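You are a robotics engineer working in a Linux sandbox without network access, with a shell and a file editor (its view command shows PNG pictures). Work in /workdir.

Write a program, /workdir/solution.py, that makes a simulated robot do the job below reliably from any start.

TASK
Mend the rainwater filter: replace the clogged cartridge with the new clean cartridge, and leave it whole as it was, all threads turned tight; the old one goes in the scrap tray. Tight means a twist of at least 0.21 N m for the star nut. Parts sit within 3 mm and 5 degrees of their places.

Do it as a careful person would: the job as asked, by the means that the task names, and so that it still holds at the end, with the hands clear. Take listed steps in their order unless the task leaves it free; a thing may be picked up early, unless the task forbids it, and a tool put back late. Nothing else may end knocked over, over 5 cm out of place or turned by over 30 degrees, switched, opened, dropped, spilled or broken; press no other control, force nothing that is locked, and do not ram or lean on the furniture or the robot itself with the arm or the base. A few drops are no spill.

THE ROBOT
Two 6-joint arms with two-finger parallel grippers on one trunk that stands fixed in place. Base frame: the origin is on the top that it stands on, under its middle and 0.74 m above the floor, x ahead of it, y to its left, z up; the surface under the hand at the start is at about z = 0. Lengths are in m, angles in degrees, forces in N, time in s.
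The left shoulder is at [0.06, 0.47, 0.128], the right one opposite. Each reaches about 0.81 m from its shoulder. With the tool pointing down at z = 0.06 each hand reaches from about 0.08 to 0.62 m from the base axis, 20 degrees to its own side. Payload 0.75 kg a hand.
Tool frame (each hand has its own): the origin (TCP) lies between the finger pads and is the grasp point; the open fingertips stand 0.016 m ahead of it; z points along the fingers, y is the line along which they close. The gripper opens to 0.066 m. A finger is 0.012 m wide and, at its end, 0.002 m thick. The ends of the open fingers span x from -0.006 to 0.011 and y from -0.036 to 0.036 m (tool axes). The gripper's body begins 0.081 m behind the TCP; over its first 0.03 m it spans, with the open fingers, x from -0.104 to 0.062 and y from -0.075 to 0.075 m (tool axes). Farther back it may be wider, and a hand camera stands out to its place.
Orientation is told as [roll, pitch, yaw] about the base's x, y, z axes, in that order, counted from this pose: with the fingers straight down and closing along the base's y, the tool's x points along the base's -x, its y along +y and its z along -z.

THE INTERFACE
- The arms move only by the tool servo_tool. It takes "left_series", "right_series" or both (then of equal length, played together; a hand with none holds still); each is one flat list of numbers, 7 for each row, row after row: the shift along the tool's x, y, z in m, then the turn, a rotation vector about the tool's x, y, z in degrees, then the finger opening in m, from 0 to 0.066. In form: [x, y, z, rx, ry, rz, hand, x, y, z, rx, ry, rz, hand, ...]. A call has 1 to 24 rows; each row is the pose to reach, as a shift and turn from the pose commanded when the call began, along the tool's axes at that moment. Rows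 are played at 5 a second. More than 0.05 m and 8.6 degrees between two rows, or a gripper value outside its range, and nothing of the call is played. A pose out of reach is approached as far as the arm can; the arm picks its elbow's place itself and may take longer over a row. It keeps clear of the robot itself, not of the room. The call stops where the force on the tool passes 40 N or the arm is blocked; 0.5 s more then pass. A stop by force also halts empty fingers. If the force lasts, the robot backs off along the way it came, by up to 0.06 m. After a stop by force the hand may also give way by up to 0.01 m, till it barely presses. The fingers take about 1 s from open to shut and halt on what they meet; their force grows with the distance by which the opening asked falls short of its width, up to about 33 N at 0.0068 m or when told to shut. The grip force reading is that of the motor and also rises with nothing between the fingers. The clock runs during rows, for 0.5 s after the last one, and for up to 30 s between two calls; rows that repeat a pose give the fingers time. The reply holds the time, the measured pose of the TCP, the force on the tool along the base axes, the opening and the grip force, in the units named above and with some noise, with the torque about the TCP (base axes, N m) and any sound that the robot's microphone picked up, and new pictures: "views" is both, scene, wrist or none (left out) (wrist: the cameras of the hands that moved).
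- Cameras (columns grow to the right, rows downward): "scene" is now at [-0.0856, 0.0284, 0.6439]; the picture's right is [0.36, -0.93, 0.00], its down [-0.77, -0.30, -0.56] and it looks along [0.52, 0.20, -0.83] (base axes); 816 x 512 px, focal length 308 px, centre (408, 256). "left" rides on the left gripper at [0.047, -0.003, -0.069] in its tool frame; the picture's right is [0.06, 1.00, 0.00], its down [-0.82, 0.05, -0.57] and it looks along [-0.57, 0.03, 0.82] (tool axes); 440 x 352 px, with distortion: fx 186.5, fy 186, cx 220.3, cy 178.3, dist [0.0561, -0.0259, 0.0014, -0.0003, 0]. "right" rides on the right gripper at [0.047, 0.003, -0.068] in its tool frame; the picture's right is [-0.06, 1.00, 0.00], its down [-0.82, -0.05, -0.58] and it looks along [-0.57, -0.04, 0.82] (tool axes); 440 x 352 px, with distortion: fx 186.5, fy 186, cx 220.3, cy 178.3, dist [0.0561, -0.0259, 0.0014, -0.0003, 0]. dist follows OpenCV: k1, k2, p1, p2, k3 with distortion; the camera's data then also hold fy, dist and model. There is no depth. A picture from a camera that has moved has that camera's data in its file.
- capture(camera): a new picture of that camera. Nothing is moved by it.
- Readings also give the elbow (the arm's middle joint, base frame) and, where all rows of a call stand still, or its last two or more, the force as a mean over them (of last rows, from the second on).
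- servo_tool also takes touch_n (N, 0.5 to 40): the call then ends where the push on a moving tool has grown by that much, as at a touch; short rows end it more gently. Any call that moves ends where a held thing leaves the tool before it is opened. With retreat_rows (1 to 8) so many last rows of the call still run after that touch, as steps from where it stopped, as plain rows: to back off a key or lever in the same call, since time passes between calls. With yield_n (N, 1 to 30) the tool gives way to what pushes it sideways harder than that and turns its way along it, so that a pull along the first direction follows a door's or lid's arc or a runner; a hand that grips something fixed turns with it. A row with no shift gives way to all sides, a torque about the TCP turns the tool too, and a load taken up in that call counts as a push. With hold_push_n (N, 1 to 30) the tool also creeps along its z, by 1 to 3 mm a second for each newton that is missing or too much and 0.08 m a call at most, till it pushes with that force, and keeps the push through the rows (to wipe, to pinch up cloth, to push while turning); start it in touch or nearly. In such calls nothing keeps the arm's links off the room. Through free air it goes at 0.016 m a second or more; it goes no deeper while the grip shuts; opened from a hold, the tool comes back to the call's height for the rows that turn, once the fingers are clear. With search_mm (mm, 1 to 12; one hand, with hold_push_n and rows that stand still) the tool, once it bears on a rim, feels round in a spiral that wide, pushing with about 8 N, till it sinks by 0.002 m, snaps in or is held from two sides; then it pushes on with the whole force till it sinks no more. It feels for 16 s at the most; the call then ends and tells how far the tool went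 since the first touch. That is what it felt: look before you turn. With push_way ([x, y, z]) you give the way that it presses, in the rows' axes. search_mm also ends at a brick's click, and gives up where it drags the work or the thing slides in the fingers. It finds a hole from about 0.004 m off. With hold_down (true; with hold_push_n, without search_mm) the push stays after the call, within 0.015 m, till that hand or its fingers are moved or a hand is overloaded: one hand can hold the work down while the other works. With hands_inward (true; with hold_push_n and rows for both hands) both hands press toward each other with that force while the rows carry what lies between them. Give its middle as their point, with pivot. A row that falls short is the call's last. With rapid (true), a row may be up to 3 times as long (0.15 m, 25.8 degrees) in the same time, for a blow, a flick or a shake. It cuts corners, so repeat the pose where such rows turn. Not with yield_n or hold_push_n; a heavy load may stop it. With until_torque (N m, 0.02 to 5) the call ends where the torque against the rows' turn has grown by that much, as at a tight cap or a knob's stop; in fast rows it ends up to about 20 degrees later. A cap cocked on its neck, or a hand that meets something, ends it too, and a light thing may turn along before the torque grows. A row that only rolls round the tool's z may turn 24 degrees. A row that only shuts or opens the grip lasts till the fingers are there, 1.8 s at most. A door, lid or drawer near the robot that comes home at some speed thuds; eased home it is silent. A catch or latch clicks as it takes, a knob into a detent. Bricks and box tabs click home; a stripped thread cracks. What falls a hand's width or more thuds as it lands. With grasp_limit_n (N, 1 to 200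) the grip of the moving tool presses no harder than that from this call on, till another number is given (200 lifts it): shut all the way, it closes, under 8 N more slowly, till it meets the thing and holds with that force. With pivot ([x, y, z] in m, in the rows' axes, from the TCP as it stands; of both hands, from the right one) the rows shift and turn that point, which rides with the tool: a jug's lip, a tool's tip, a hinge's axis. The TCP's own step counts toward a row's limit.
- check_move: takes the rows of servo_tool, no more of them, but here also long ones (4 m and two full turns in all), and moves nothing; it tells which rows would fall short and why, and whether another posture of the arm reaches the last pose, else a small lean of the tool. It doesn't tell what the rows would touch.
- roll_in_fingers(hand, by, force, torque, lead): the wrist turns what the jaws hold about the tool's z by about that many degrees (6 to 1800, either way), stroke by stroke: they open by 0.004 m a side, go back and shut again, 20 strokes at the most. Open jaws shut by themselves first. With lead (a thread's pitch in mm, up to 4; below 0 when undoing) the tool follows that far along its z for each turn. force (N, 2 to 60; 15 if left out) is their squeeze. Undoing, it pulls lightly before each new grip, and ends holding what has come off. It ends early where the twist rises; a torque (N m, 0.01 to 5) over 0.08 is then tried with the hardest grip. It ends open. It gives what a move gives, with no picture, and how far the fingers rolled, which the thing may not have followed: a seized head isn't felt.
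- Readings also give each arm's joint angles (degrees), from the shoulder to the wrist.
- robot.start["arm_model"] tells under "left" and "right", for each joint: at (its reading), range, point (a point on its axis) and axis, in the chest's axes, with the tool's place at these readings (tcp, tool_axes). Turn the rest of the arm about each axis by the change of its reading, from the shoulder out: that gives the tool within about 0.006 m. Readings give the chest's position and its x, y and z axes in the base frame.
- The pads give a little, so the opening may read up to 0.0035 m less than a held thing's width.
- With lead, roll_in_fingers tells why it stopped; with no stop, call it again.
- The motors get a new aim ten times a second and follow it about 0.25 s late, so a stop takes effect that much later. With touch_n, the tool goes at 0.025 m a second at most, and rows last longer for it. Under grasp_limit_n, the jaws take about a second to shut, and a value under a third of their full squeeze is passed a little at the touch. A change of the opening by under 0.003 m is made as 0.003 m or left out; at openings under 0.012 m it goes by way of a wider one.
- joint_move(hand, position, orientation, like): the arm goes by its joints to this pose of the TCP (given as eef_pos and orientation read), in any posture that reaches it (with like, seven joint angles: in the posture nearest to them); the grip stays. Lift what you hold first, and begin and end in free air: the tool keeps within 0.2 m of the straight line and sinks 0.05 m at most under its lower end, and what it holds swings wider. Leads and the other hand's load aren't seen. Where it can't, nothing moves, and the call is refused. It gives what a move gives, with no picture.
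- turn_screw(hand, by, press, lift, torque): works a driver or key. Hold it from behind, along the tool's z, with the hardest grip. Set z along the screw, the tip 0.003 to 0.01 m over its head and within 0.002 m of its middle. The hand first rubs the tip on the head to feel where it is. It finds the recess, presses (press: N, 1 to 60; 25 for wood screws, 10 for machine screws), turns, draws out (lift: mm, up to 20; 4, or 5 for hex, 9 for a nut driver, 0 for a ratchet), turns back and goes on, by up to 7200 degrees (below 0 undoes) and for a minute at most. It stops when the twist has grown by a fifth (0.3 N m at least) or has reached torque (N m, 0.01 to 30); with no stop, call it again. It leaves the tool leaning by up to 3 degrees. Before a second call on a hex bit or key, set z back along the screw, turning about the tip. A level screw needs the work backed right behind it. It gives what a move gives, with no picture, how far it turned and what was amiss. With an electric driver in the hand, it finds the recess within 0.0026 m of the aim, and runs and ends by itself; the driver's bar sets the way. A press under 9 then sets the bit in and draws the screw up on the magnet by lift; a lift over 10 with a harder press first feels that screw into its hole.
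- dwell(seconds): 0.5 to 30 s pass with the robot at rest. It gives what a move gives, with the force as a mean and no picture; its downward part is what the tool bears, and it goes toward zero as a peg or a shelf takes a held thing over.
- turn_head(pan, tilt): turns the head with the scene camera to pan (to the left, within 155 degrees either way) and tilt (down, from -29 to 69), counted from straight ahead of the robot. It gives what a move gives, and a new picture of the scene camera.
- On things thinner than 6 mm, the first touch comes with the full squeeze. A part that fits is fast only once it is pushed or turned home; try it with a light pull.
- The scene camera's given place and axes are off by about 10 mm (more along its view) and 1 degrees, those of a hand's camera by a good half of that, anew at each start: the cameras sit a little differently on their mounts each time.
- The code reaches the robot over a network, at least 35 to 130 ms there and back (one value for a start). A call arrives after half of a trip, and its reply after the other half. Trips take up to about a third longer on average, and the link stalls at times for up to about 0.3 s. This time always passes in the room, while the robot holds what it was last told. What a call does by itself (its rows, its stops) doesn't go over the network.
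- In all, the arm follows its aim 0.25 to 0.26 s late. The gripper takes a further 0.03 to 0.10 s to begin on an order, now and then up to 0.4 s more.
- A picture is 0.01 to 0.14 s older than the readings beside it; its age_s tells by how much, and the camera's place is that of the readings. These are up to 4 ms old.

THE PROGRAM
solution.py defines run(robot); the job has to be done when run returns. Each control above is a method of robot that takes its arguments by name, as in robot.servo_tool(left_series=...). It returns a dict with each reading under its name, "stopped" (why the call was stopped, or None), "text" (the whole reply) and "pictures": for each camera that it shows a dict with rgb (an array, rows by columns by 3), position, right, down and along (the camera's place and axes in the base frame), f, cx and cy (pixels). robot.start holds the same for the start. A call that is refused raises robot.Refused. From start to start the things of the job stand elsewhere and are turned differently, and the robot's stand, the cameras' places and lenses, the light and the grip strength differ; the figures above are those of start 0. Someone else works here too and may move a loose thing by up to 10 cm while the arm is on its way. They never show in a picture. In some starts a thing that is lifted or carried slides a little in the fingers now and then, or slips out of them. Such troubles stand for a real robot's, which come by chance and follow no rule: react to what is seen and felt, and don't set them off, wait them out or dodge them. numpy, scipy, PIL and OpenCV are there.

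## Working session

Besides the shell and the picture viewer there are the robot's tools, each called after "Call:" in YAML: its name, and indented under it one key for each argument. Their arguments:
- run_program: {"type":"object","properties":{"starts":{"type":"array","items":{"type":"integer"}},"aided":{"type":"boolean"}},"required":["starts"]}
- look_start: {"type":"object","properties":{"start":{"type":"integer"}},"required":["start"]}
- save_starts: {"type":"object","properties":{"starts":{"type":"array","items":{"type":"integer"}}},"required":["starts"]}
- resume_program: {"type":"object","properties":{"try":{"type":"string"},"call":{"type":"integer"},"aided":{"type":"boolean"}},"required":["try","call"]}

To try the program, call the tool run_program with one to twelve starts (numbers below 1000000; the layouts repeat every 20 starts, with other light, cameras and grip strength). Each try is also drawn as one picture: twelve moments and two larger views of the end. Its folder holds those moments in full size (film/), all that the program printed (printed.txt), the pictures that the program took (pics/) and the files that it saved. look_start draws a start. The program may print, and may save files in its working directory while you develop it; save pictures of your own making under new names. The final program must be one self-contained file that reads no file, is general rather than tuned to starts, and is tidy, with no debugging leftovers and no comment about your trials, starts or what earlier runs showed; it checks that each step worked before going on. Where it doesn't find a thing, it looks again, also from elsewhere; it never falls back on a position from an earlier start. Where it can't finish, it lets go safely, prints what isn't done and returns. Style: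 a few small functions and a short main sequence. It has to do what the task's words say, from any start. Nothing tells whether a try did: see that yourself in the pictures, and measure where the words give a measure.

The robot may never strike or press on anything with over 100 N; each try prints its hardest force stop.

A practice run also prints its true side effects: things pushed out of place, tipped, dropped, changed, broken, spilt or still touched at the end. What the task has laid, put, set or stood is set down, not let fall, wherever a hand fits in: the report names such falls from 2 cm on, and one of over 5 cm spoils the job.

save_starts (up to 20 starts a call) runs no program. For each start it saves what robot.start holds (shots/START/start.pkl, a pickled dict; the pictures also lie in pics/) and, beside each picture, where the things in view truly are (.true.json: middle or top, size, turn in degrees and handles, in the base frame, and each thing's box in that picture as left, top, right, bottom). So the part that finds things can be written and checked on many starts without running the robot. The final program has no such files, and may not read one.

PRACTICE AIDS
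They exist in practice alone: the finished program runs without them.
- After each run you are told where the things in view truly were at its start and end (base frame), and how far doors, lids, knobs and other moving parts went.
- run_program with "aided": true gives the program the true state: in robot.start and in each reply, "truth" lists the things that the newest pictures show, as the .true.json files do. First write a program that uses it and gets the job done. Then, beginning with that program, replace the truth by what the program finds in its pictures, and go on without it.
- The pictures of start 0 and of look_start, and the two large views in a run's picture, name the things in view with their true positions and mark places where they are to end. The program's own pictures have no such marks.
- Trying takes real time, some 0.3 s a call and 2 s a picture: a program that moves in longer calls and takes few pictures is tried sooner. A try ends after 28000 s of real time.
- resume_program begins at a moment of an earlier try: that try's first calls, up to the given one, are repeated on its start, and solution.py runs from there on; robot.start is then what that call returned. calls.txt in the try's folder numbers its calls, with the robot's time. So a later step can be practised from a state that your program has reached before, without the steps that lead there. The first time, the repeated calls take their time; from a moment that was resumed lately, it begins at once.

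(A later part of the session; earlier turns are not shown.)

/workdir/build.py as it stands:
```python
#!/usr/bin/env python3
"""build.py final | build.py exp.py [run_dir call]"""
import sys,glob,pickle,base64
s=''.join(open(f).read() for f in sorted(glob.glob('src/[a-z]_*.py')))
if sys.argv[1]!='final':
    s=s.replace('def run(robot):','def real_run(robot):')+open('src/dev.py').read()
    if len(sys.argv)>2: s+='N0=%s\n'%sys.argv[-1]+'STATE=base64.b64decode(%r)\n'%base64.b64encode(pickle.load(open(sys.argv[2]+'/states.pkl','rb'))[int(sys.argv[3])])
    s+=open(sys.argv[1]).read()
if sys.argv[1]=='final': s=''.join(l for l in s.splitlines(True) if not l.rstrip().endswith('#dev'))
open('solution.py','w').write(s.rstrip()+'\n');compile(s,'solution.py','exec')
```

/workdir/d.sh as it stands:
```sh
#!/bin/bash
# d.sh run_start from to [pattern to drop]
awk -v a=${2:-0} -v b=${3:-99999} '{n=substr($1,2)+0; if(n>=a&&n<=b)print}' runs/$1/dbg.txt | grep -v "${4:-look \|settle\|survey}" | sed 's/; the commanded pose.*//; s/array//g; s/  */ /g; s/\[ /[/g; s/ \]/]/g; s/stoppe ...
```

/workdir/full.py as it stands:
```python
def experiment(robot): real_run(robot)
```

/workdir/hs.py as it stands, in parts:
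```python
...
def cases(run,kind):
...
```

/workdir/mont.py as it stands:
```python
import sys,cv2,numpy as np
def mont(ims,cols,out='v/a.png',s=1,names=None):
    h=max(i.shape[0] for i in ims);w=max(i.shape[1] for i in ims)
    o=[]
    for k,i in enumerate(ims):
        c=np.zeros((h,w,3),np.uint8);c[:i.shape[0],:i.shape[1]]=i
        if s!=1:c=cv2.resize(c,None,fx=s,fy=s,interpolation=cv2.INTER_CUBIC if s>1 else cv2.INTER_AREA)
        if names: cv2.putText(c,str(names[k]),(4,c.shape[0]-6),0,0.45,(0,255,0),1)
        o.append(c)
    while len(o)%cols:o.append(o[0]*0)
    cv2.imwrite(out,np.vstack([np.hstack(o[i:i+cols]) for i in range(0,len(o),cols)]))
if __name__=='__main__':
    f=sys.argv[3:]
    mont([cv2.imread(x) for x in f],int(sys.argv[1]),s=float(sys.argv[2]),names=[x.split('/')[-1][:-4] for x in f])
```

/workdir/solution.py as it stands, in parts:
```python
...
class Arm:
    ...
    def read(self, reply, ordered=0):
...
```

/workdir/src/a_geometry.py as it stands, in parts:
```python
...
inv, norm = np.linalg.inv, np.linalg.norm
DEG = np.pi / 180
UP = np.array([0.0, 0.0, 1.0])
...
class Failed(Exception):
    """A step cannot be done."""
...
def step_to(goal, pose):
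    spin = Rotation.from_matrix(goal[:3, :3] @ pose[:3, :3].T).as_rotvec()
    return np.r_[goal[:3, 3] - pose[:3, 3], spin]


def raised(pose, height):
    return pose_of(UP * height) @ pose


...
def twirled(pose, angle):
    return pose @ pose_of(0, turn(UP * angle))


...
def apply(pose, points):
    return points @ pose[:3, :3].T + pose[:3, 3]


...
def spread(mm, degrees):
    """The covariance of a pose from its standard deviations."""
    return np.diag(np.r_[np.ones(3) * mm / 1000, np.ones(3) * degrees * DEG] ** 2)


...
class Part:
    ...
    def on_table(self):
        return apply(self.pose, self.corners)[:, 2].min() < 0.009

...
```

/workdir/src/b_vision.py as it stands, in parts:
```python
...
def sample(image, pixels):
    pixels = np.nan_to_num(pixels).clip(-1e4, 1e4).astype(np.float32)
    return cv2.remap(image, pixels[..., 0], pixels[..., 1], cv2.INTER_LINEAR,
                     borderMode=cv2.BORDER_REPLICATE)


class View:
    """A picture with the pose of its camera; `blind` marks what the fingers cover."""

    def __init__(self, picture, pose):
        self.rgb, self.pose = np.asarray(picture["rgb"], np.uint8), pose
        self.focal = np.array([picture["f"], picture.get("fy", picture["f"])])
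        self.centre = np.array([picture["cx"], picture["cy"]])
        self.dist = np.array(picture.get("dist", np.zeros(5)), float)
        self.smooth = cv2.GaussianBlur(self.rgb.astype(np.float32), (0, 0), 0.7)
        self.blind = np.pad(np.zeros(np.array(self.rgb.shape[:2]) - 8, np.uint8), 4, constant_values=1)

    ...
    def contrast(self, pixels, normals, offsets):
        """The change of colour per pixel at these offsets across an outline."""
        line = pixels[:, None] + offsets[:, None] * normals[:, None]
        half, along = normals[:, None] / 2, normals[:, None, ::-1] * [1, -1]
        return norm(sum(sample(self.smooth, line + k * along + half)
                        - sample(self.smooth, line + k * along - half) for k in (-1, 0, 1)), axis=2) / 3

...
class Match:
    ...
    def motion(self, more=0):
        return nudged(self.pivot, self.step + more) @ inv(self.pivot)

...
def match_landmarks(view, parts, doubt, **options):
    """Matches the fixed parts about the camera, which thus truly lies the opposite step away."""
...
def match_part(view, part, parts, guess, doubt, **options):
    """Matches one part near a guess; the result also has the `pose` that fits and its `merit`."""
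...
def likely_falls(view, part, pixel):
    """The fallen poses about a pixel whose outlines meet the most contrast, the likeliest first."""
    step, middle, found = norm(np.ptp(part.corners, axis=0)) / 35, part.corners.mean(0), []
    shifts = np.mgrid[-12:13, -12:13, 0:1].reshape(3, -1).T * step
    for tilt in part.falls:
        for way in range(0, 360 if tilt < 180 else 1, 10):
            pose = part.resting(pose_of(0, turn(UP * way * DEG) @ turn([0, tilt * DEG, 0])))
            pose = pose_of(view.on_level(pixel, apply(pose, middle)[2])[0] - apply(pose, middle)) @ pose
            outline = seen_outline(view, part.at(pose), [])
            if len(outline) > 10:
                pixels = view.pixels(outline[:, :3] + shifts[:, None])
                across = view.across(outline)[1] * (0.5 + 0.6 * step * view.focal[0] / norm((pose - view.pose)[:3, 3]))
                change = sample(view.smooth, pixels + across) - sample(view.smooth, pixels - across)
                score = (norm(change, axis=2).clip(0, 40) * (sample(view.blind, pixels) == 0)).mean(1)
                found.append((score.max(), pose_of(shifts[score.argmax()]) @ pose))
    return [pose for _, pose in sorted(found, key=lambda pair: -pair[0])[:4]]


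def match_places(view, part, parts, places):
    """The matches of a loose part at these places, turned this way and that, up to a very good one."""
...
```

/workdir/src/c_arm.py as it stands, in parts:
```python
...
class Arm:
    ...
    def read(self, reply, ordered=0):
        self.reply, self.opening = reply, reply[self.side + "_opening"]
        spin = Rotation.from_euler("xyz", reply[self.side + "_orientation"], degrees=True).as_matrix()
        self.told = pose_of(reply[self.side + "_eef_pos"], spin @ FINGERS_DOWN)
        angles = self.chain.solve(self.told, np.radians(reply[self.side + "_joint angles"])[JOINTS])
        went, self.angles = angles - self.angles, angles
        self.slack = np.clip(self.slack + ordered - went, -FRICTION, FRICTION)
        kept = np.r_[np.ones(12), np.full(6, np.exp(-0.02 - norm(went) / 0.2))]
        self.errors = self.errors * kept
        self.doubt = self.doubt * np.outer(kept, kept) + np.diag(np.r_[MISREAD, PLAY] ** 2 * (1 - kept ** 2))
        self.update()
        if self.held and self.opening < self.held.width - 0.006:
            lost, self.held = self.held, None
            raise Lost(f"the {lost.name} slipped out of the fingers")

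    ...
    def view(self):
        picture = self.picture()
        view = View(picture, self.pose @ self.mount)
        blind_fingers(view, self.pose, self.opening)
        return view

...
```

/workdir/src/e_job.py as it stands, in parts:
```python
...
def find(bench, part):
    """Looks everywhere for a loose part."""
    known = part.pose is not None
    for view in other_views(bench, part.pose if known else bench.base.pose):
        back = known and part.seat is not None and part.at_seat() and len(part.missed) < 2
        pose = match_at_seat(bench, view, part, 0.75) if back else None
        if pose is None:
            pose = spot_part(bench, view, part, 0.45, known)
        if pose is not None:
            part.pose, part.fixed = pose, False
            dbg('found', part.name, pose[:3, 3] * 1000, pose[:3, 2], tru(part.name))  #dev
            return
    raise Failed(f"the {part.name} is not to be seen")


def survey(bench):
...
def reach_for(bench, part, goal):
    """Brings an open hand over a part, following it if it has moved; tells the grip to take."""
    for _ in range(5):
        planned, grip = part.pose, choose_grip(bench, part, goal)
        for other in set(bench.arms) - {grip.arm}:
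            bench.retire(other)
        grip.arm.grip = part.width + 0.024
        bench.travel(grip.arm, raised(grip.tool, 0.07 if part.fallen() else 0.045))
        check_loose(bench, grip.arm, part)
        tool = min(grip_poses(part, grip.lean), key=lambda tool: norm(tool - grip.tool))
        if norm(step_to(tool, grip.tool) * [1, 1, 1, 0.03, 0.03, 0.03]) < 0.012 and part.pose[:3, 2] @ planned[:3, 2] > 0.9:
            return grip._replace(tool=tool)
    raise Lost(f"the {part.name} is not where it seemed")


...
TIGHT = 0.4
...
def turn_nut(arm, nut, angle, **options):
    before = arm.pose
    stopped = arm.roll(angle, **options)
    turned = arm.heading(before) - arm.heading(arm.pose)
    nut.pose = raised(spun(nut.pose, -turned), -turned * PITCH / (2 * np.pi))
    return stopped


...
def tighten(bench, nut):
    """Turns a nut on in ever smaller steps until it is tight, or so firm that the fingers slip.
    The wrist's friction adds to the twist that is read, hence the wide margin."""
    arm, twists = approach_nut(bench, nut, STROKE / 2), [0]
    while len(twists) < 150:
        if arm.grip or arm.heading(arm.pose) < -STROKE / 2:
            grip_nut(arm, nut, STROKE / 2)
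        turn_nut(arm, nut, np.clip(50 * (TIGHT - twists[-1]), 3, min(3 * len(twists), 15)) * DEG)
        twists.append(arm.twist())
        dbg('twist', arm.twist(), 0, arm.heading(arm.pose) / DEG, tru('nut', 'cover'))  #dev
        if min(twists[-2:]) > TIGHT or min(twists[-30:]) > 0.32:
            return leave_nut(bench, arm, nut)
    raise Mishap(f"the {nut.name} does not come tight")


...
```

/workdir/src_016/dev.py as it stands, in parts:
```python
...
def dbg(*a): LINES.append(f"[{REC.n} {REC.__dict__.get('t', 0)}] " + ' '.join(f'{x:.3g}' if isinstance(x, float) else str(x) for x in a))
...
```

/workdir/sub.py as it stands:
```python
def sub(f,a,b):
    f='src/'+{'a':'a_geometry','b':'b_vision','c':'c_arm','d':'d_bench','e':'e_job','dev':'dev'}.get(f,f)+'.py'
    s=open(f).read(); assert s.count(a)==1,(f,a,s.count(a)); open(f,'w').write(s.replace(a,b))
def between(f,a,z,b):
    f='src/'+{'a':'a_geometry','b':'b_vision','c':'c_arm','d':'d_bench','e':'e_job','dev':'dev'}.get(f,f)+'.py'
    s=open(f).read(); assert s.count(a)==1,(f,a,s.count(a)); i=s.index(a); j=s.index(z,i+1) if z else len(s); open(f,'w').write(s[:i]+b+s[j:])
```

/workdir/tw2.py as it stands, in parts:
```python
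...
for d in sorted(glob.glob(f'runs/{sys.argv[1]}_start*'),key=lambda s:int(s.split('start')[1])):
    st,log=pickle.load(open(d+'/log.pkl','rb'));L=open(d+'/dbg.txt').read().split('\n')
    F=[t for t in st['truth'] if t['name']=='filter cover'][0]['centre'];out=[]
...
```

View /workdir/v/a.png

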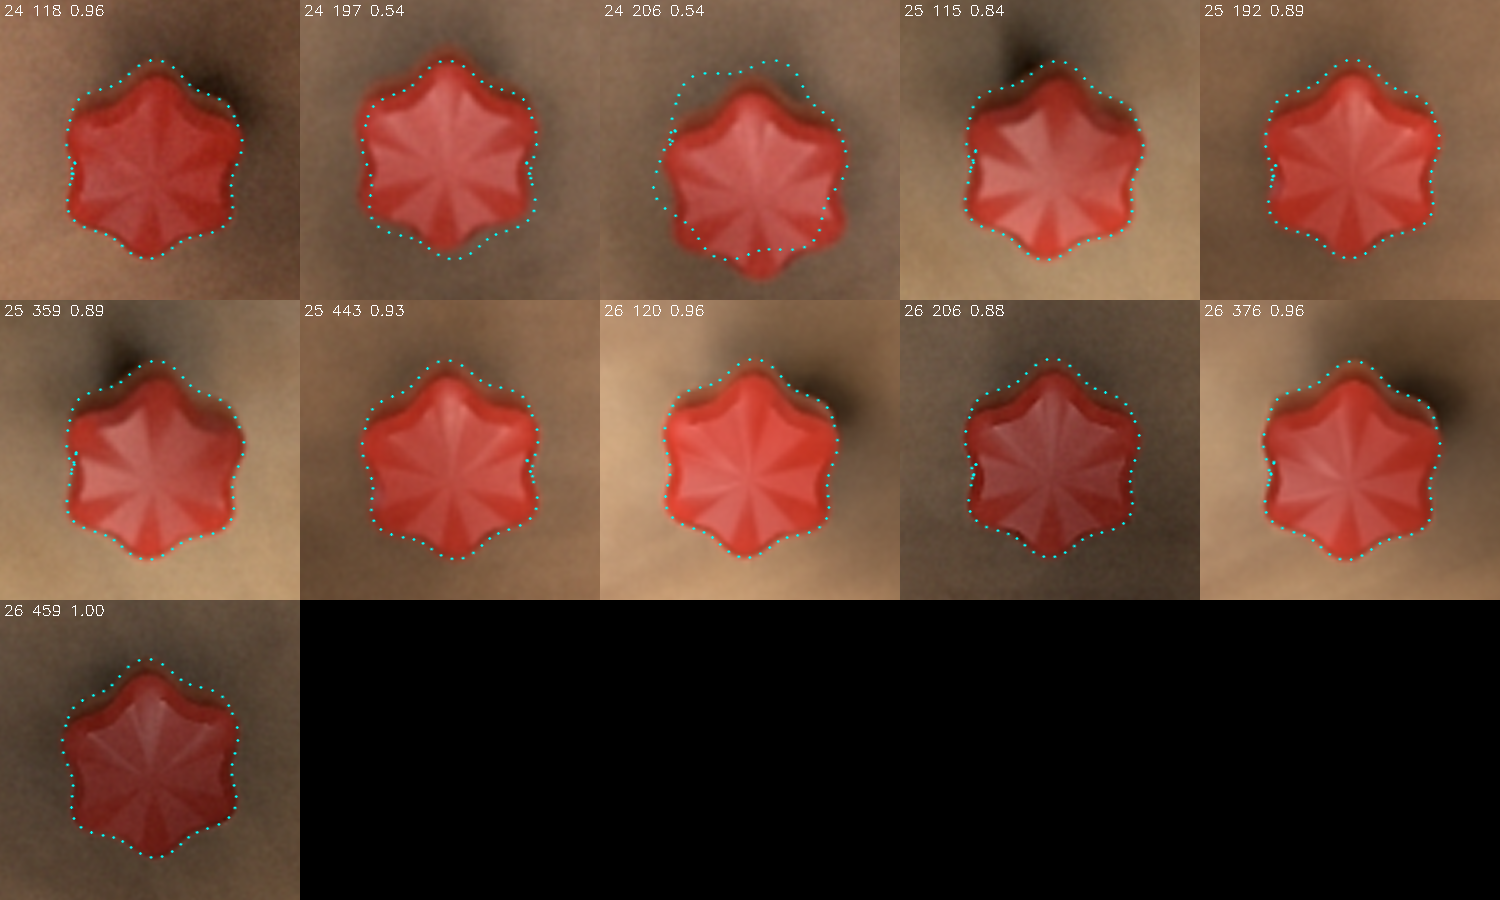

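```bash
cd /workdir && cat > t25.py <<'E'
from hs import *
import sys
np.set_printoptions(precision=2,suppress=True,linewidth=200)
def vivid(v,k,l=1):
    w=copy.copy(v);g=v.smooth.mean(2,keepdims=True);w.smooth=(l*g+k*(v.smooth-g)).astype(np.float32);return w
R=[]
for run in sys.argv[1:]:
  for n,b,arm,v,part,T in cases(run,'standing'):
    if 'nut' not in part.name or not part.on_table() or T is None or T.get('tilt',0)>20:continue
    row=[]
    for k,l in((1,1),(2,1),(2,.5),(3,.5),(2,0)):
        ms=list(match_places(vivid(v,k,l),part,b.parts,[part.pose]));m=max(ms,key=lambda m:m.merit)
        row.append([m.merit,*(m.pose[:2,3]-T['centre'][:2])*1000])
    R.append(row)
R=np.array(R);print(len(R))
for i in range(R.shape[1]):print(np.sort(R[:,i,0])[:12],np.median(R[:,i,0]).round(2),'vs plain mm',np.percentile(norm(R[:,i,1:]-R[:,0,1:],axis=1),[50,90,100]))
E
time python t25.py $(ls runs | grep "^025\|^016")
```

```text
94
[0.54 0.54 0.8  0.82 0.82 0.84 0.84 0.84 0.84 0.85 0.86 0.86] 0.94 vs plain mm [0. 0. 0.]
[0.86 0.86 0.87 0.88 0.88 0.88 0.88 0.89 0.89 0.89 0.89 0.89] 0.96 vs plain mm [0.04 0.1  3.11]
[0.86 0.86 0.86 0.86 0.88 0.88 0.89 0.89 0.89 0.9  0.91 0.91] 0.95 vs plain mm [0.07 0.13 3.05]
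[0.84 0.86 0.86 0.88 0.88 0.88 0.88 0.89 0.89 0.89 0.89 0.89] 0.96 vs plain mm [0.07 0.15 3.04]
[0.82 0.86 0.86 0.88 0.88 0.88 0.88 0.89 0.89 0.89 0.89 0.89] 0.95 vs plain mm [0.08 0.17 3.07]
real	0m23.330s
user	0m20.639s
sys	0m0.778s
```

```bash
cd /workdir && cat > t26.py <<'E'
from hs import *
import sys,collections
np.set_printoptions(precision=2,suppress=True,linewidth=200)
def vivid(v,k,l=1):
    w=copy.copy(v);g=v.smooth.mean(2,keepdims=True);w.smooth=(l*g+k*(v.smooth-g)).astype(np.float32);return w
R=collections.defaultdict(list);K=((1,1),(2,1),(2,.7))
for run in sys.argv[1:]:
  for kind in('standing','hold'):
   for n,b,arm,v,part,T in cases(run,kind):
    if T is None or T.get('tilt',0)>20:continue
    row=[];row2=[]
    for k,l in K:
        w=vivid(v,k,l)
        if kind=='standing' and part.on_table():
            ms=list(match_places(w,part,b.parts,[part.pose]));m=max(ms,key=lambda m:m.merit);key='table '
        else:
            m=max((match_part(w,part,b.parts,twirled(raised(part.pose,-s),a*DEG),spread(1.5,[1,1,8 if 'nut' in part.name else 1]),windows=(5,4,3,2,2)) for s in((0,.005) if kind=='hold' else (0,)) for a in((0,20,-20) if 'nut' in part.name else (0,))),key=lambda m:m.merit);key=kind+' '
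        row.append([m.merit,*m.pose[:3,3]*1000])
        if kind=='standing':
            m=match_landmarks(w,b.parts,spread(1,.3),windows=(5,3,2,2));row2.append([m.share,*apply(m.motion(),b.base.pose[:3,3]+UP*.1)*1000]);cnt=m.count
    R[key+part.name.split()[-1]].append(row)
    if row2 and cnt>60:R['landmarks'].append(row2)
for key in sorted(R):
  A=np.array(R[key]);print(key,len(A))
  for i in range(A.shape[1]):print('   ',K[i],np.sort(A[:,i,0])[:6],np.median(A[:,i,0]).round(2),'vs plain mm',np.percentile(norm(A[:,i,1:]-A[:,0,1:],axis=1),[50,90,100]))
E
time python t26.py $(ls runs | grep "^025")
```

```text
hold cartridge 100
    (1, 1) [0.54 0.55 0.59 0.6  0.64 0.64] 0.8 vs plain mm [0. 0. 0.]
    (2, 1) [0.54 0.59 0.6  0.65 0.66 0.67] 0.81 vs plain mm [0.04 0.32 5.42]
    (2, 0.7) [0.52 0.54 0.54 0.62 0.63 0.64] 0.79 vs plain mm [0.12 0.78 5.45]
hold cover 100
    (1, 1) [0.7  0.7  0.7  0.75 0.76 0.78] 0.99 vs plain mm [0. 0. 0.]
    (2, 1) [0.92 0.93 0.93 0.93 0.95 0.95] 1.0 vs plain mm [0.04 0.1  2.4 ]
    (2, 0.7) [0.93 0.93 0.93 0.94 0.94 0.95] 1.0 vs plain mm [0.05 0.12 2.38]
hold nut 223
    (1, 1) [0.82 0.84 0.85 0.85 0.86 0.88] 0.97 vs plain mm [0. 0. 0.]
    (2, 1) [0.82 0.84 0.84 0.84 0.85 0.87] 0.97 vs plain mm [0.06 0.22 1.27]
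    (2, 0.7) [0.84 0.85 0.85 0.85 0.87 0.87] 0.97 vs plain mm [0.08 0.29 1.38]
hold strainer 100
    (1, 1) [0.72 0.76 0.77 0.78 0.79 0.79] 0.9 vs plain mm [0. 0. 0.]
    (2, 1) [0.7  0.76 0.79 0.79 0.8  0.8 ] 0.91 vs plain mm [0.1  0.24 0.54]
    (2, 0.7) [0.75 0.76 0.77 0.77 0.78 0.78] 0.89 vs plain mm [0.16 0.44 0.84]
landmarks 213
    (1, 1) [0.77 0.78 0.79 0.81 0.81 0.82] 0.92 vs plain mm [0. 0. 0.]
    (2, 1) [0.77 0.78 0.8  0.8  0.82 0.83] 0.92 vs plain mm [0.06 0.15 0.65]
    (2, 0.7) [0.74 0.77 0.79 0.79 0.79 0.8 ] 0.93 vs plain mm [0.08 0.21 1.03]
standing cartridge 23
    (1, 1) [0.81 0.82 0.82 0.86 0.86 0.86] 0.91 vs plain mm [0. 0. 0.]
    (2, 1) [0.82 0.82 0.82 0.83 0.87 0.87] 0.9 vs plain mm [0.01 0.02 0.08]
    (2, 0.7) [0.79 0.8  0.84 0.85 0.86 0.87] 0.9 vs plain mm [0.03 0.1  0.18]
standing cover 23
    (1, 1) [0.9  0.93 0.93 0.93 0.94 0.94] 0.96 vs plain mm [0. 0. 0.]
    (2, 1) [0.9  0.92 0.92 0.93 0.94 0.94] 0.96 vs plain mm [0.13 0.15 0.21]
    (2, 0.7) [0.89 0.9  0.91 0.91 0.92 0.92] 0.94 vs plain mm [0.18 0.24 0.38]
standing nut 112
    (1, 1) [0.82 0.82 0.86 0.86 0.86 0.88] 0.95 vs plain mm [0. 0. 0.]
    (2, 1) [0.84 0.84 0.86 0.86 0.88 0.88] 0.96 vs plain mm [0.11 0.22 0.76]
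    (2, 0.7) [0.86 0.86 0.86 0.86 0.88 0.89] 0.96 vs plain mm [0.15 0.31 0.88]
standing strainer 23
    (1, 1) [0.8  0.83 0.87 0.88 0.89 0.89] 0.94 vs plain mm [0. 0. 0.]
    (2, 1) [0.8  0.84 0.87 0.87 0.87 0.88] 0.93 vs plain mm [0.07 0.13 0.15]
    (2, 0.7) [0.8  0.82 0.82 0.86 0.87 0.87] 0.93 vs plain mm [0.12 0.25 0.3 ]
table cartridge 22
    (1, 1) [0.1  0.19 0.75 0.84 0.84 0.85] 0.89 vs plain mm [0. 0. 0.]
    (2, 1) [0.17 0.75 0.82 0.83 0.87 0.88] 0.91 vs plain mm [0.26 0.43 8.31]
    (2, 0.7) [0.13 0.8  0.83 0.85 0.86 0.87] 0.9 vs plain mm [0.34 0.66 8.35]
table cover 23
    (1, 1) [0.15 0.71 0.72 0.73 0.76 0.77] 0.81 vs plain mm [0. 0. 0.]
    (2, 1) [0.15 0.89 0.9  0.94 0.95 0.95] 0.98 vs plain mm [1.96 2.45 2.65]
    (2, 0.7) [0.14 0.81 0.83 0.83 0.88 0.89] 0.93 vs plain mm [2.01 2.49 6.03]
table nut 48
    (1, 1) [0.54 0.54 0.84 0.84 0.84 0.86] 0.93 vs plain mm [0. 0. 0.]
    (2, 1) [0.86 0.88 0.89 0.89 0.89 0.91] 0.96 vs plain mm [0.09 0.21 3.67]
    (2, 0.7) [0.86 0.88 0.88 0.89 0.89 0.91] 0.96 vs plain mm [0.13 0.26 3.71]
table strainer 22
    (1, 1) [0.88 0.9  0.9  0.91 0.93 0.93] 0.96 vs plain mm [0. 0. 0.]
    (2, 1) [0.89 0.9  0.91 0.92 0.93 0.93] 0.96 vs plain mm [0.08 0.17 0.23]
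    (2, 0.7) [0.88 0.91 0.91 0.93 0.93 0.93] 0.96 vs plain mm [0.18 0.31 0.39]
real	3m27.260s
user	3m25.797s
sys	0m1.138s
```

```bash
cd /workdir && python - <<'E'
from sub import *
sub('b','''        self.blind = np.pad(''','''        self.vivid = 2 * self.smooth - self.smooth.mean(2, keepdims=True)
        self.blind = np.pad(''')
sub('b','''        return norm(sum(sample(self.smooth, line + k * along + half)
                        - sample(self.smooth, line + k * along - half) for k in (-1, 0, 1)), axis=2) / 3''','''        return norm(sum(sample(self.vivid, line + k * along + half)
                        - sample(self.vivid, line + k * along - half) for k in (-1, 0, 1)), axis=2) / 3''')
sub('b','''sample(view.smooth, pixels + across) - sample(view.smooth, pixels - across)''','''sample(view.vivid, pixels + across) - sample(view.vivid, pixels - across)''')
sub('b','''    """A picture with the pose of its camera; `blind` marks what the fingers cover."""''','''    """A picture with the pose of its camera; `blind` marks what the fingers cover. Edges are
    sought in `vivid`, where a change of colour counts for more than one of shading."""''')
E
cat t19.py; ./build.py full.py
```

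```text
"""t19.py run... : the search for fallen parts in every picture that shows one"""
from hs import *
import sys,time
from multiprocessing import Pool
def job(run):
    out=[];last={}
    for n,cam,make,T in all_views(run):
        for t in T:
            if (t.get('tilt') or 0)>45 and t['centre'][2]<.06 and any(k in t['name'] for k in('nut','cartr','strai','cover')):
                b,v=make();c=np.array(t['centre'])
                key=(cam,t['name'],*(v.pose[:3,3]*50).round(),*(v.pose[:3,2]*10).round(),*(c*100).round())
                if key in last or not v.shows(v.pixels(c))[0] or (cam!='scene' and norm(c-v.pose[:3,3])>(.2 if 'nut' in t['name'] else .35)):continue
                last[key]=1
                part=min([p for p in b.parts if (p.name.split()[-1] in t['name'] and 'cartr' not in p.name) or p.name==t['name']],key=lambda p:norm(p.pose[:2,3]-c[:2])+p.fixed)
                if any(a.held is part for a in b.arms):continue
                part.pose=part.resting(upright(part.pose));L=[];S.dbg=lambda *a:L.append(a);t0=time.time()
                pose=b.seek(v,part,0.45);dt=time.time()-t0
                mid=None if pose is None else apply(pose,(part.corners.min(0)+part.corners.max(0))/2)
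                txt=f"{run[1:3]}_{run[9:]} {n}{cam[0]} m{L[-1][2] or 0:.2f} t{L[-1][3] or 0:.0f}/{t['tilt']}"
                im=crop(v,part,S.BEST,b,220)
                out.append((im,txt,f"{txt} err {None if mid is None else ((mid-c)*1000).round()} {dt:.1f}s {L[-1][4]}"))
    return out
if __name__=='__main__':
    R=sum(Pool(2).map(job,sys.argv[1:]),[])
    for r in R:print(r[2].split('s [')[0])
    mont([r[0] for r in R],7,names=[r[1] for r in R])
```

```bash
cd /workdir && time python t19.py 025_start31 025_start26 025_start28 016_start4 016_start6 016_start8 015_start4 015_start19 2>&1 | tail -50
```

```text
25_31 435r m0.69 t79/90 err [  2. -24.  -2.] 1.4
25_31 438r m0.64 t77/90 err [  2. -23.  -1.] 0.6
25_31 442r m0.52 t71/90 err None 0.6
25_31 444r m0.46 t72/90 err None 0.6
16_4 266s m0.68 t93/89 err [ 1. -3.  2.] 2.3
16_4 267s m0.79 t90/89 err [ 1. -6. -1.] 2.3
16_4 268s m0.77 t90/89 err [-2. -3. -2.] 2.8
16_4 271l m0.88 t89/89 err [-9. -0. -1.] 1.3
16_4 274l m0.82 t89/89 err [-2. -5. -0.] 1.5
16_4 277l m0.86 t85/89 err [-5. -4. -5.] 1.3
16_6 225s m0.77 t0/74 err [-9.  4.  4.] 0.2
16_6 303r m0.89 t71/74 err [-8. -8. -1.] 0.6
16_6 308r m0.82 t70/74 err [-7. -8. -0.] 0.9
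16_6 310r m0.91 t70/73 err [-8. -7. -0.] 0.6
16_6 329s m0.73 t0/73 err [-7.  3.  5.] 0.4
16_6 504r m0.92 t78/73 err [-8. -9.  2.] 0.7
16_6 537r m0.73 t69/73 err [ -7. -10.   1.] 1.5
16_8 465r m0.96 t178/179 err [13.  4.  0.] 1.4
16_8 470s m0.86 t0/180 err [ 9.  4. -1.] 0.3
16_8 471s m0.77 t0/180 err [ 7.  8. -1.] 0.3
16_8 472s m0.86 t0/180 err [ 5. -0. -1.] 0.3
16_8 481r m0.88 t179/180 err [11. -0. -0.] 0.7
15_4 119l m0.78 t69/73 err [-4. -4.  0.] 0.9
15_4 125s m0.75 t0/73 err [-9. -9.  5.] 0.5
15_4 129l m0.57 t75/73 err [-4. -3.  2.] 0.9
15_4 139l m0.72 t76/73 err [-5. -3.  2.] 0.9
real	0m16.560s
user	0m29.753s
sys	0m0.596s
```

View /workdir/v/a.png

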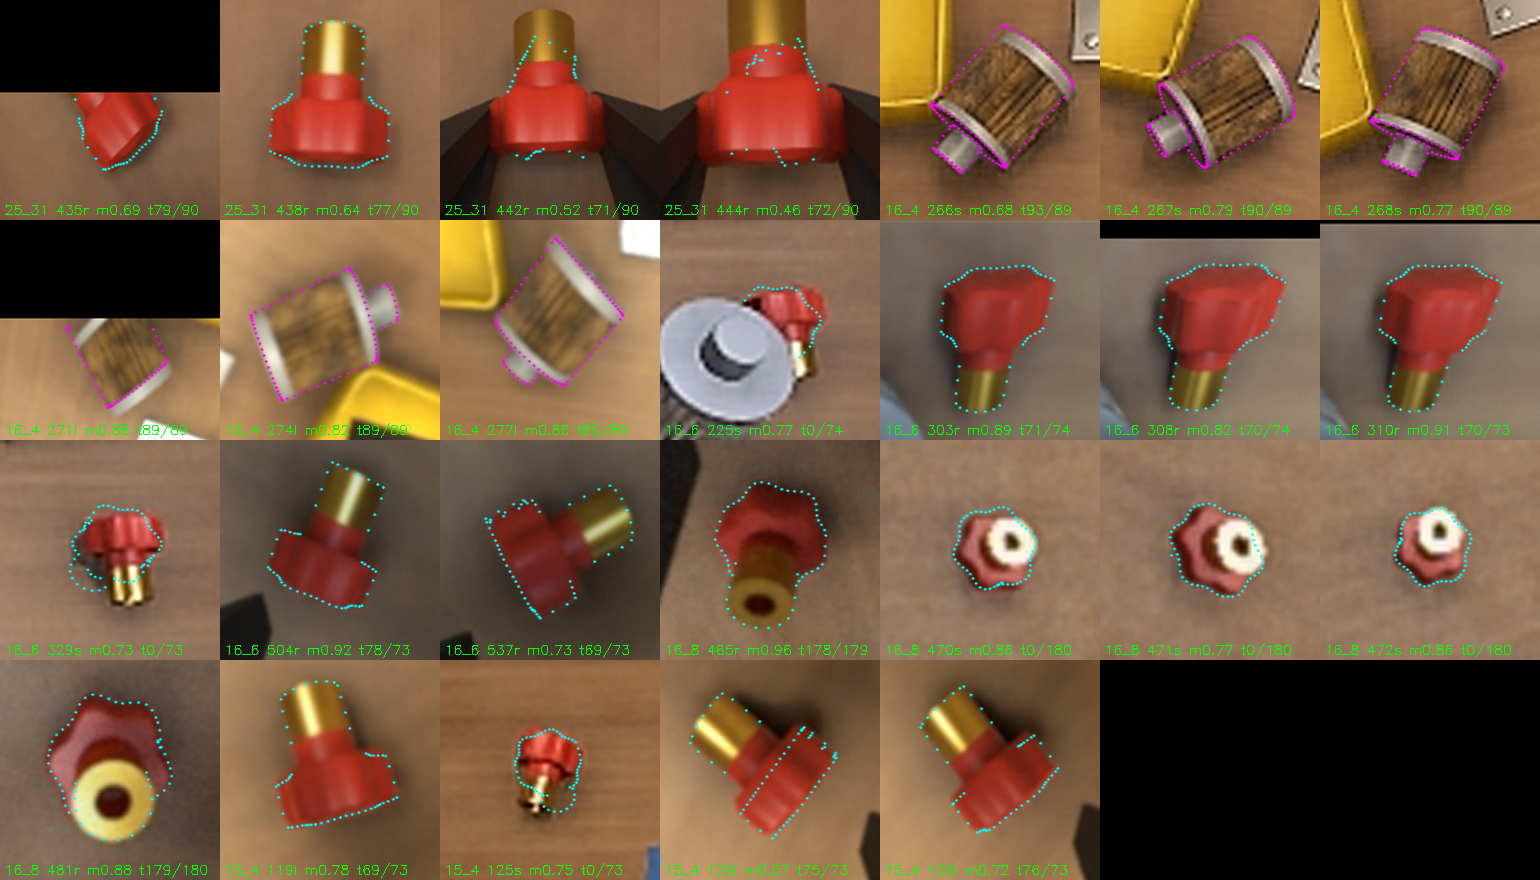

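```bash
cd /workdir && ./d.sh 025_start31 432 457 "settle\|survey\|grip " 
```

```text
[432 769.7] seek clogged cartridge 0.978 0.456 [0.98]
[432 769.7] seek right nut 0.585 0.0783 [0.54 0.54 0.55 0.54 0.54 0.51 0.57 0.58]
[432 769.7] travel right [217.58 -430.71 321.72] [200. -330.] [140.79 -182.16 77.86] [321.72 77.86 77.86] 0
[435 775.4] look right 0.883 60 [0.01 0.06 0.06 0.04 0.01 -0.04]
[435 775.4] seek right nut 0.706 72.8 [0.02 0. 0. 0. 0.37 0.49 0.27 0.38 0.17 0.17 0.12 0.17 0.67 0.42 0.65 0.5 0.34 0.35 0.47 0.31 0.37 0.38 0.21 0.36]
[435 775.4] standing right nut (([-4.94, -55.46, -15.75, -71.4 , -14.51, -5.9]), ([135.85, -237.62, 17.11]), ([-0.13, 0.95, 0.3])) [([0.27, 0.162, 0.144], -44.0, 0), ([0.135, -0.229, 0.016], 4.0, 90)]
[435 775.4] travel right [139.79 -182.36 77.3] [137.5 -207.75] [135.21 -233.14 89.72] [77.3 77.3 89.72] 0
[438 782.8] look right 0 0 [0. 0. 0. 0. 0. 0.]
[438 782.8] seek right nut 0.732 79.1 [0.59 0.52 0.73 0.6 0.43 0.43 0.38 0.29 0.53 0.53 0.41 0.62 0.49 0.53 0.54 0.66 0.33 0.4 0.36 0.39 0.32 0.48 0.45 0.45]
[438 782.8] standing right nut (([0.65, -0.82, -1.3 , -7.62, 13.51, -0.97]), ([136.5 , -238.44, 15.81]), ([-0.06, 0.98, 0.19])) [([0.27, 0.162, 0.144], -44.0, 0), ([0.135, -0.229, 0.016], 4.0, 90)]
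[442 789.9] look right 0 0 [0. 0. 0. 0. 0. 0.]
[442 789.9] merit right nut [0.56 0.48 0.49 0.55 0.37 0.42 0.49 0.32] 0.812
[442 789.9] hold right nut (([-0.12, 0.64, -0.39, -7.89, -3.03, -0.7]), ([135.83, -237.84, 15.41]), np.float64(87.12599487640546)) [([0.27, 0.162, 0.144], -44.0, 0), ([0.134, -0.23, 0.015], 4.0, 90)]
[444 792.2] look right 0 0 [0. 0. 0. 0. 0. 0.]
[444 792.2] merit right nut [0.79 0.79 0.81 0.51 0.44 0.48 0.44 0.44] 0.806
[444 792.2] hold right nut (([-0.05, 0.03, -0.24, 0.8 , -17.97, -0.77]), ([135.98, -236.99, 34.09]), np.float64(87.64767267543634)) [([0.27, 0.162, 0.144], -44.0, 0), ([0.135, -0.229, 0.034], 4.0, 90)]
[444 792.2] travel right [135.87 -233.38 34.74] [170. -210.] [300.01 -120.51 61.64] [41.69 57.82 61.64] 0
[448 799.2] look right 0.844 77 [1.15 -2.39 0.34 -0.41 -0.46 -0.43]
[448 799.2] merit right nut [0.83 0.88 0.93] 0.931
[448 799.2] hold right nut (([-0.49, -2.55, 2.19, -0.01, 0.04, -17.42]), ([300.42, -124.96, 61.16]), np.float64(0.4016899611182949)) [([0.27, 0.162, 0.144], -44.0, 0), ([0.295, -0.098, 0.045], 22.0, 3)]
[450 801.0] look right 0.776 98 [-0.27 0.48 0.45 0.12 0.09 0.06]
[450 801.0] merit right nut [1. 0.97 0.97] 1
[450 801.0] hold right nut (([0.04, -0.33, 0.15, -0.01, 0. , 2.45]), ([298.62, -120.39, 45.95]), np.float64(0.6135901797558267)) [([0.27, 0.162, 0.144], -44.0, 0), ([0.294, -0.093, 0.03], 40.0, 3)]
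[451 801.0] >  ['row 6 (right hand): touch
[451 803.4] lower 2.8 [0.5, 0.1, -0.4]
[452 803.4] >  ['row 4 (right hand): touch
[452 804.8] lower 2.74 [-0.4, 0.2, 0.2]
[453 806.4] lower 2.54 [1.3, -1.3, 6.9]
[456 809.2] look right 0.791 148 [0.19 -0.59 -0.69 -0.16 -0.11 -0.02]
[456 809.2] seek right nut 0.943 0.326 [0.49 0.94]
[456 809.2] standing right nut (([0.75, 0.4 , 0.21, 0.33, -0.03, -23.86]), ([303. , -117.11, 33.21]), ([-0. , -0.01, 1.])) [([0.27, 0.162, 0.144], -44.0, 0), ([0.298, -0.091, 0.019], 38.0, 0)]
[456 809.2] MISHAP the right nut had to be put within reach, upright [([0.27, 0.162, 0.144], -44.0, 0), ([0.298, -0.091, 0.019], 38.0, 0)]
```

```bash
cd /workdir && cat tw.py; python tw.py 025 | cut -c1-260
```

```text
"""tw.py run : snug and twist readings"""
import sys,re,glob
for d in sorted(glob.glob(f'runs/{sys.argv[1]}_start*'),key=lambda s:int(s.split('start')[1])):
    out=''
    for l in open(d+'/dbg.txt'):
        m=re.match(r'\[(\d+) [\d.]+\] (twist|snug) (\S+)',l)
        if m: out+=f" {'s'*(m[2]=='snug')}{float(m[3])*100:.0f}"
        elif 'checkpoint' in l and out and out[-1]!='|': out+=' |'
    print(d[5:],out)
025_start20  s11 s15 | s35 | 8 5 7 4 5 2 8 3 12 29 42 45 | 14 16 18 24 40 43 43 | 36 52 56 |
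025_start21  s16 | s37 | 5 5 4 2 1 2 5 6 5 26 41 51 | 12 14 23 29 34 41 47 | 32 72 80 |
025_start22  s17 | s36 | 5 4 2 6 1 2 2 0 7 30 44 47 | 16 22 16 23 42 41 | 43 51 |
025_start23  s30 | s23 | 5 5 7 4 5 7 6 6 2 2 9 8 4 4 19 32 41 44 | 13 20 24 34 39 43 48 | 36 68 80 |
025_start24 
025_start25  s38 | s28 | 2 6 5 8 7 3 5 3 4 4 7 3 7 1 11 26 42 49 | 9 15 26 30 42 51 | 37 55 69 |
025_start26  s22 | s35 | 4 3 6 9 4 5 7 4 8 4 5 16 34 35 42 46 | 21 18 26 34 32 43 48 | 41 59 |
025_start27  s13 s20 | s42 | 4 4 3 6 9 16 51 52 | 13 20 22 20 22 35 39 43 52 | 43 82 |
025_start28  s39 | s30 | 4 1 2 5 9 1 6 5 4 4 5 7 5 6 28 38 42 54 | 17 15 26 33 39 46 48 | 42 67 |
025_start29  s24 | s30 | 3 4 3 6 4 4 3 5 7 6 1 19 40 42 53 | 17 19 24 27 39 38 47 55 | 48 54 |
025_start30  s16 | s39 | -1 9 3 3 6 29 32 41 48 | 14 15 15 22 27 42 41 | 31 53 59 |
025_start31  s26 | s30 | -2 1 3 6 7 8 7 10 5 10 3 4 14 68 83 | 7 13 17 31 38 41 43 | 42 62 |
```

```bash
cd /workdir && python - <<'E'
from sub import *
sub('e','''        turn_nut(arm, nut, np.clip(50 * (TIGHT - twists[-1]), 3, min(3 * len(twists), 15)) * DEG)''','''        turn_nut(arm, nut, np.clip(30 * (TIGHT - twists[-1]), 1.5, min(1.5 * len(twists), 10)) * DEG)''')
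sub('e','''        if min(twists[-2:]) > TIGHT or min(twists[-30:]) > 0.32:''','''        if twists[-1] > 1.3 * TIGHT or min(twists[-2:]) > TIGHT or min(twists[-40:]) > 0.8 * TIGHT:''')
sub('e','''            return
    raise Failed(f"the {part.name} is not to be seen")
''','''            return
    if not part.missed:
        raise Failed(f"the {part.name} is not to be seen")
    part.missed = []
    find(bench, part)
''')
E
grep -H "MISHAP.*slipped" runs/01[2-6]_*/dbg.txt runs/025_*/dbg.txt | cut -c1-170
cat > slips.py <<'E'
"""slips.py run... : the truth of the part around each slip-out"""
import sys,re,pickle,glob
for d in sorted(sum((glob.glob(f'runs/{r}_start*') for r in sys.argv[1:]),[])):
    st,log=pickle.load(open(d+'/log.pkl','rb'))
    for l in open(d+'/dbg.txt'):
        m=re.match(r'\[(\d+) \S+\] MISHAP the (.*) slipped',l)
        if m:
            n=int(m[1]);name=m[2].replace('left ','').replace('right ','')
            print(d[5:],n,m[2])
            for k in (n-3,n-2,n-1,n+2):
                c,a,o=log[k];T=[(t['centre'],t.get('tilt')) for t in o.get('truth') or [] if name in t['name']]
                print('    ',k+1,c,T,[o.get(s+'_eef_pos') for s in('left','right') if s+'_series' in a])
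E
python slips.py 015 016 025
```

```text
runs/012_start5/dbg.txt:[329 548.4] MISHAP the clogged cartridge slipped out of the fingers [([0.232, 0.405, 0.028], -110.0, 90)]
runs/015_start19/dbg.txt:[262 455.9] MISHAP the clogged cartridge slipped out of the fingers [([0.17, -0.07, 0.053], -95.0, 0)]
runs/016_start4/dbg.txt:[261 463.5] MISHAP the clogged cartridge slipped out of the fingers [([0.167, 0.123, 0.028], 51.0, 89)]
runs/016_start6/dbg.txt:[201 363.5] MISHAP the cover slipped out of the fingers [([0.171, -0.07, 0.095], -90.0, 0)]
runs/016_start6/dbg.txt:[220 401.6] MISHAP the cover slipped out of the fingers [([-0.07, -0.258, 0.051], 168.0, 2)]
runs/025_start26/dbg.txt:[239 419.2] MISHAP the strainer slipped out of the fingers [([0.169, -0.071, 0.076], -89.0, 0)]
runs/025_start28/dbg.txt:[218 396.2] MISHAP the cover slipped out of the fingers [([0.32, -0.069, 0.095], -90.0, 0)]
runs/025_start28/dbg.txt:[286 508.2] MISHAP the clogged cartridge slipped out of the fingers [([0.32, -0.07, 0.053], -89.0, 0)]
015_start19 262 clogged cartridge
     260 servo_tool [([0.169, -0.07, 0.053], 0)] [[0.164, -0.0742, 0.0878]]
     261 capture [([0.169, -0.07, 0.053], 0)] []
     262 servo_tool [([0.17, -0.07, 0.053], 0)] [[0.1629, -0.073, 0.1359]]
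     265 servo_tool [([0.17, -0.07, 0.053], 0)] [[0.1629, -0.071, 0.15]]
016_start4 261 clogged cartridge
     259 servo_tool [([0.268, -0.02, 0.102], 1)] [[0.2646, -0.0268, 0.1426]]
     260 capture [([0.268, -0.02, 0.102], 1)] []
     261 servo_tool [([0.167, 0.123, 0.028], 89)] [[0.1683, 0.0258, 0.1458]]
     264 servo_tool [([0.167, 0.123, 0.028], 89)] [[0.1972, 0.2273, 0.1885]]
016_start6 201 cover
     199 servo_tool [([0.17, -0.069, 0.095], 0)] [[0.1648, -0.0628, 0.1441]]
     200 capture [([0.17, -0.069, 0.095], 0)] []
     201 servo_tool [([0.171, -0.07, 0.095], 0)] [[0.1643, -0.0646, 0.2313]]
     204 servo_tool [([0.171, -0.07, 0.095], 0)] [[0.1912, -0.2419, 0.275]]
016_start6 220 cover
     218 capture [([0.171, -0.073, 0.181], 0)] []
     219 servo_tool [([0.171, -0.073, 0.204], 1)] [[0.1668, -0.0663, 0.2517]]
     220 servo_tool [([-0.07, -0.258, 0.051], 2)] [[0.0538, -0.142, 0.2555]]
     223 servo_tool [([-0.055, -0.247, 0.049], 0)] [[0.136, -0.2767, 0.2968]]
025_start26 239 strainer
     237 servo_tool [([0.172, -0.07, 0.076], 0)] [[0.1709, -0.0774, 0.1177]]
     238 capture [([0.172, -0.07, 0.076], 0)] []
     239 servo_tool [([0.169, -0.071, 0.076], 0)] [[0.1702, -0.0763, 0.1621]]
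     242 servo_tool [([0.169, -0.071, 0.076], 0)] [[0.2038, 0.1661, 0.2136]]
025_start28 218 cover
     216 servo_tool [([0.32, -0.069, 0.095], 0)] [[0.318, -0.0674, 0.1395]]
     217 capture [([0.32, -0.069, 0.095], 0)] []
     218 servo_tool [([0.32, -0.069, 0.095], 0)] [[0.3174, -0.0672, 0.1869]]
     221 servo_tool [([0.32, -0.069, 0.095], 0)] [[0.2664, -0.2531, 0.2372]]
025_start28 286 clogged cartridge
     284 servo_tool [([0.32, -0.071, 0.053], 0)] [[0.3174, -0.0744, 0.0924]]
     285 capture [([0.32, -0.071, 0.053], 0)] []
     286 servo_tool [([0.32, -0.07, 0.053], 0)] [[0.3158, -0.073, 0.1219]]
     289 servo_tool [([0.32, -0.07, 0.053], 0)] [[0.3142, -0.0723, 0.1654]]
```

```bash
cd /workdir && cat > ends.py <<'E'
"""ends.py run : first and last truth of each thing"""
import sys,pickle,glob,numpy as np
for d in sorted(glob.glob(f'runs/{sys.argv[1]}_start*'),key=lambda s:int(s.split('start')[1])):
    st,log=pickle.load(open(d+'/log.pkl','rb'));F={};L={}
    for o in [st]+[o for k,a,o in log]:
        for t in o.get('truth') or []:
            F.setdefault(t['name'],t);L[t['name']]=t
    print(d[5:],'; '.join(f"{k[:14]} {np.round((np.array(L[k]['centre'])-F[k]['centre'])*1000).astype(int).tolist()} {F[k]['yaw']:.0f}>{L[k]['yaw']:.0f} t{L[k].get('tilt')}" for k in F if any(x in k for x in sys.argv[2:])))
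    if len(sys.argv)==2:print(list(F));break
E
python ends.py 025; python ends.py 025 strainer cover "clean"; ls runs/025_start20 | grep -v "^o0\|^m0"; python -m pyflakes --version; python - <<'E'
import pickle
st,log=pickle.load(open('/workdir/runs/025_start20/log.pkl','rb'))
print([t for k,a,o in log for t in o.get('truth') or [] if 'strainer' in t['name']][0])
E
```

```text
025_start20 
['clean cartridge', 'filter cover', 'star nut', 'scrap', 'leaflet', 'scrap tray', 'leaf strainer', 'clogged cartridge']
025_start20 clean cartridg [24, 187, 14] 179>161 t0; filter cover [0, 1, 0] -90>-90 t0; leaf strainer [0, 1, 0] -90>-105 t0
025_start21 clean cartridg [59, 201, 14] -77>-91 t0; filter cover [1, 1, 0] -90>-90 t0; leaf strainer [-1, 0, 0] -90>-85 t0
025_start22 clean cartridg [-45, 207, 14] 168>-145 t0; filter cover [-1, 1, 0] -90>-90 t0; leaf strainer [0, 0, 0] -90>-91 t0
025_start23 clean cartridg [23, 198, 14] -3>-24 t0; filter cover [-1, 0, 0] -90>-90 t0; leaf strainer [-1, 0, 0] -90>-75 t0
025_start24 clean cartridg [0, 0, 0] 180>180 t0; filter cover [0, 0, 0] -90>-90 t0
025_start25 clean cartridg [131, 87, 14] 143>-82 t0; filter cover [-1, 0, 0] -90>-90 t0; leaf strainer [0, 0, 0] -90>-74 t0
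025_start26 clean cartridg [-12, 202, 14] -100>154 t0; filter cover [0, 1, 0] -90>-90 t0; leaf strainer [0, -1, 0] -90>-81 t0
025_start27 clean cartridg [-16, 212, 14] -78>157 t0; filter cover [0, 1, 0] -90>-90 t0; leaf strainer [0, -2, 0] -90>-78 t0
025_start28 clean cartridg [138, 72, 14] -51>-2 t0; filter cover [-1, 0, 0] -90>-90 t0; leaf strainer [-1, -1, 0] -90>-94 t0
025_start29 clean cartridg [-89, 166, 14] -76>175 t0; filter cover [0, 1, 0] -90>-90 t0; leaf strainer [-1, -1, 0] -90>-92 t0
025_start30 clean cartridg [-34, 171, 14] 45>13 t0; filter cover [0, 1, 0] -90>-90 t0; leaf strainer [0, 0, 0] -90>-87 t0
025_start31 clean cartridg [-12, 274, 14] 179>163 t0; filter cover [0, 1, 0] -90>-90 t0; leaf strainer [-2, 2, 0] -90>-89 t0
calls.txt
dbg.txt
film
film.png
log.pkl
pics
printed.txt
shots.pkl
solution.py
states.pkl
{'name': 'leaf strainer', 'centre': [0.27, 0.03, 0.076], 'size': [0.086, 0.086, 0.079], 'yaw': -90.0, 'tilt': 0, 'foot_top_z': [0.036, 0.115]}
python3.13: No module named pyflakes
```

```bash
cd /workdir && cat > lint.py <<'E'
import ast,re,collections
s=open('solution.py').read();t=ast.parse(s)
for i,l in enumerate(s.splitlines(),1):
    if len(l)>120:print('long',i,len(l),l.strip()[:70])
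words=collections.Counter(re.findall(r'\w+',s))
for n in ast.walk(t):
    names=[]
    if isinstance(n,(ast.FunctionDef,ast.ClassDef)):names=[n.name]+([a.arg for a in n.args.args] if isinstance(n,ast.FunctionDef) else [])
    if isinstance(n,ast.alias):names=[n.asname or n.name]
    if isinstance(n,ast.Attribute) and isinstance(n.ctx,ast.Store):names=[n.attr]
    if isinstance(n,ast.Name) and isinstance(n.ctx,ast.Store):names=[n.id]
    for k in names:
        if words[k]<2:print('unused',k)
    if isinstance(n,ast.FunctionDef):
        loads={x.id for x in ast.walk(n) if isinstance(x,ast.Name) and isinstance(x.ctx,ast.Load)}
        for k in {x.id for x in ast.walk(n) if isinstance(x,ast.Name) and isinstance(x.ctx,ast.Store)}|{a.arg for a in n.args.args}:
            if k not in loads and k not in('_','self'):print('unused local',n.name,k)
        if n.end_lineno-n.lineno>25:print('big',n.name,n.end_lineno-n.lineno)
print(len(s.splitlines()),'lines')
E
./build.py final && python lint.py; ./build.py full.py
```

```text
long 1205 124 if norm(step_to(tool, grip.tool) * [1, 1, 1, 0.03, 0.03, 0.03]) < 0.01
unused run
1512 lines
```

```bash
cd /workdir && python - <<'E'
from sub import *
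sub('e','''        if norm(step_to(tool, grip.tool) * [1, 1, 1, 0.03, 0.03, 0.03]) < 0.012 and part.pose[:3, 2] @ planned[:3, 2] > 0.9:''','''        change = step_to(tool, grip.tool) * [1, 1, 1, 0.03, 0.03, 0.03]
        if norm(change) < 0.012 and part.pose[:3, 2] @ planned[:3, 2] > 0.9:''')
E
./build.py full.py; cp -r src src_026
```

```text
(no output)
```

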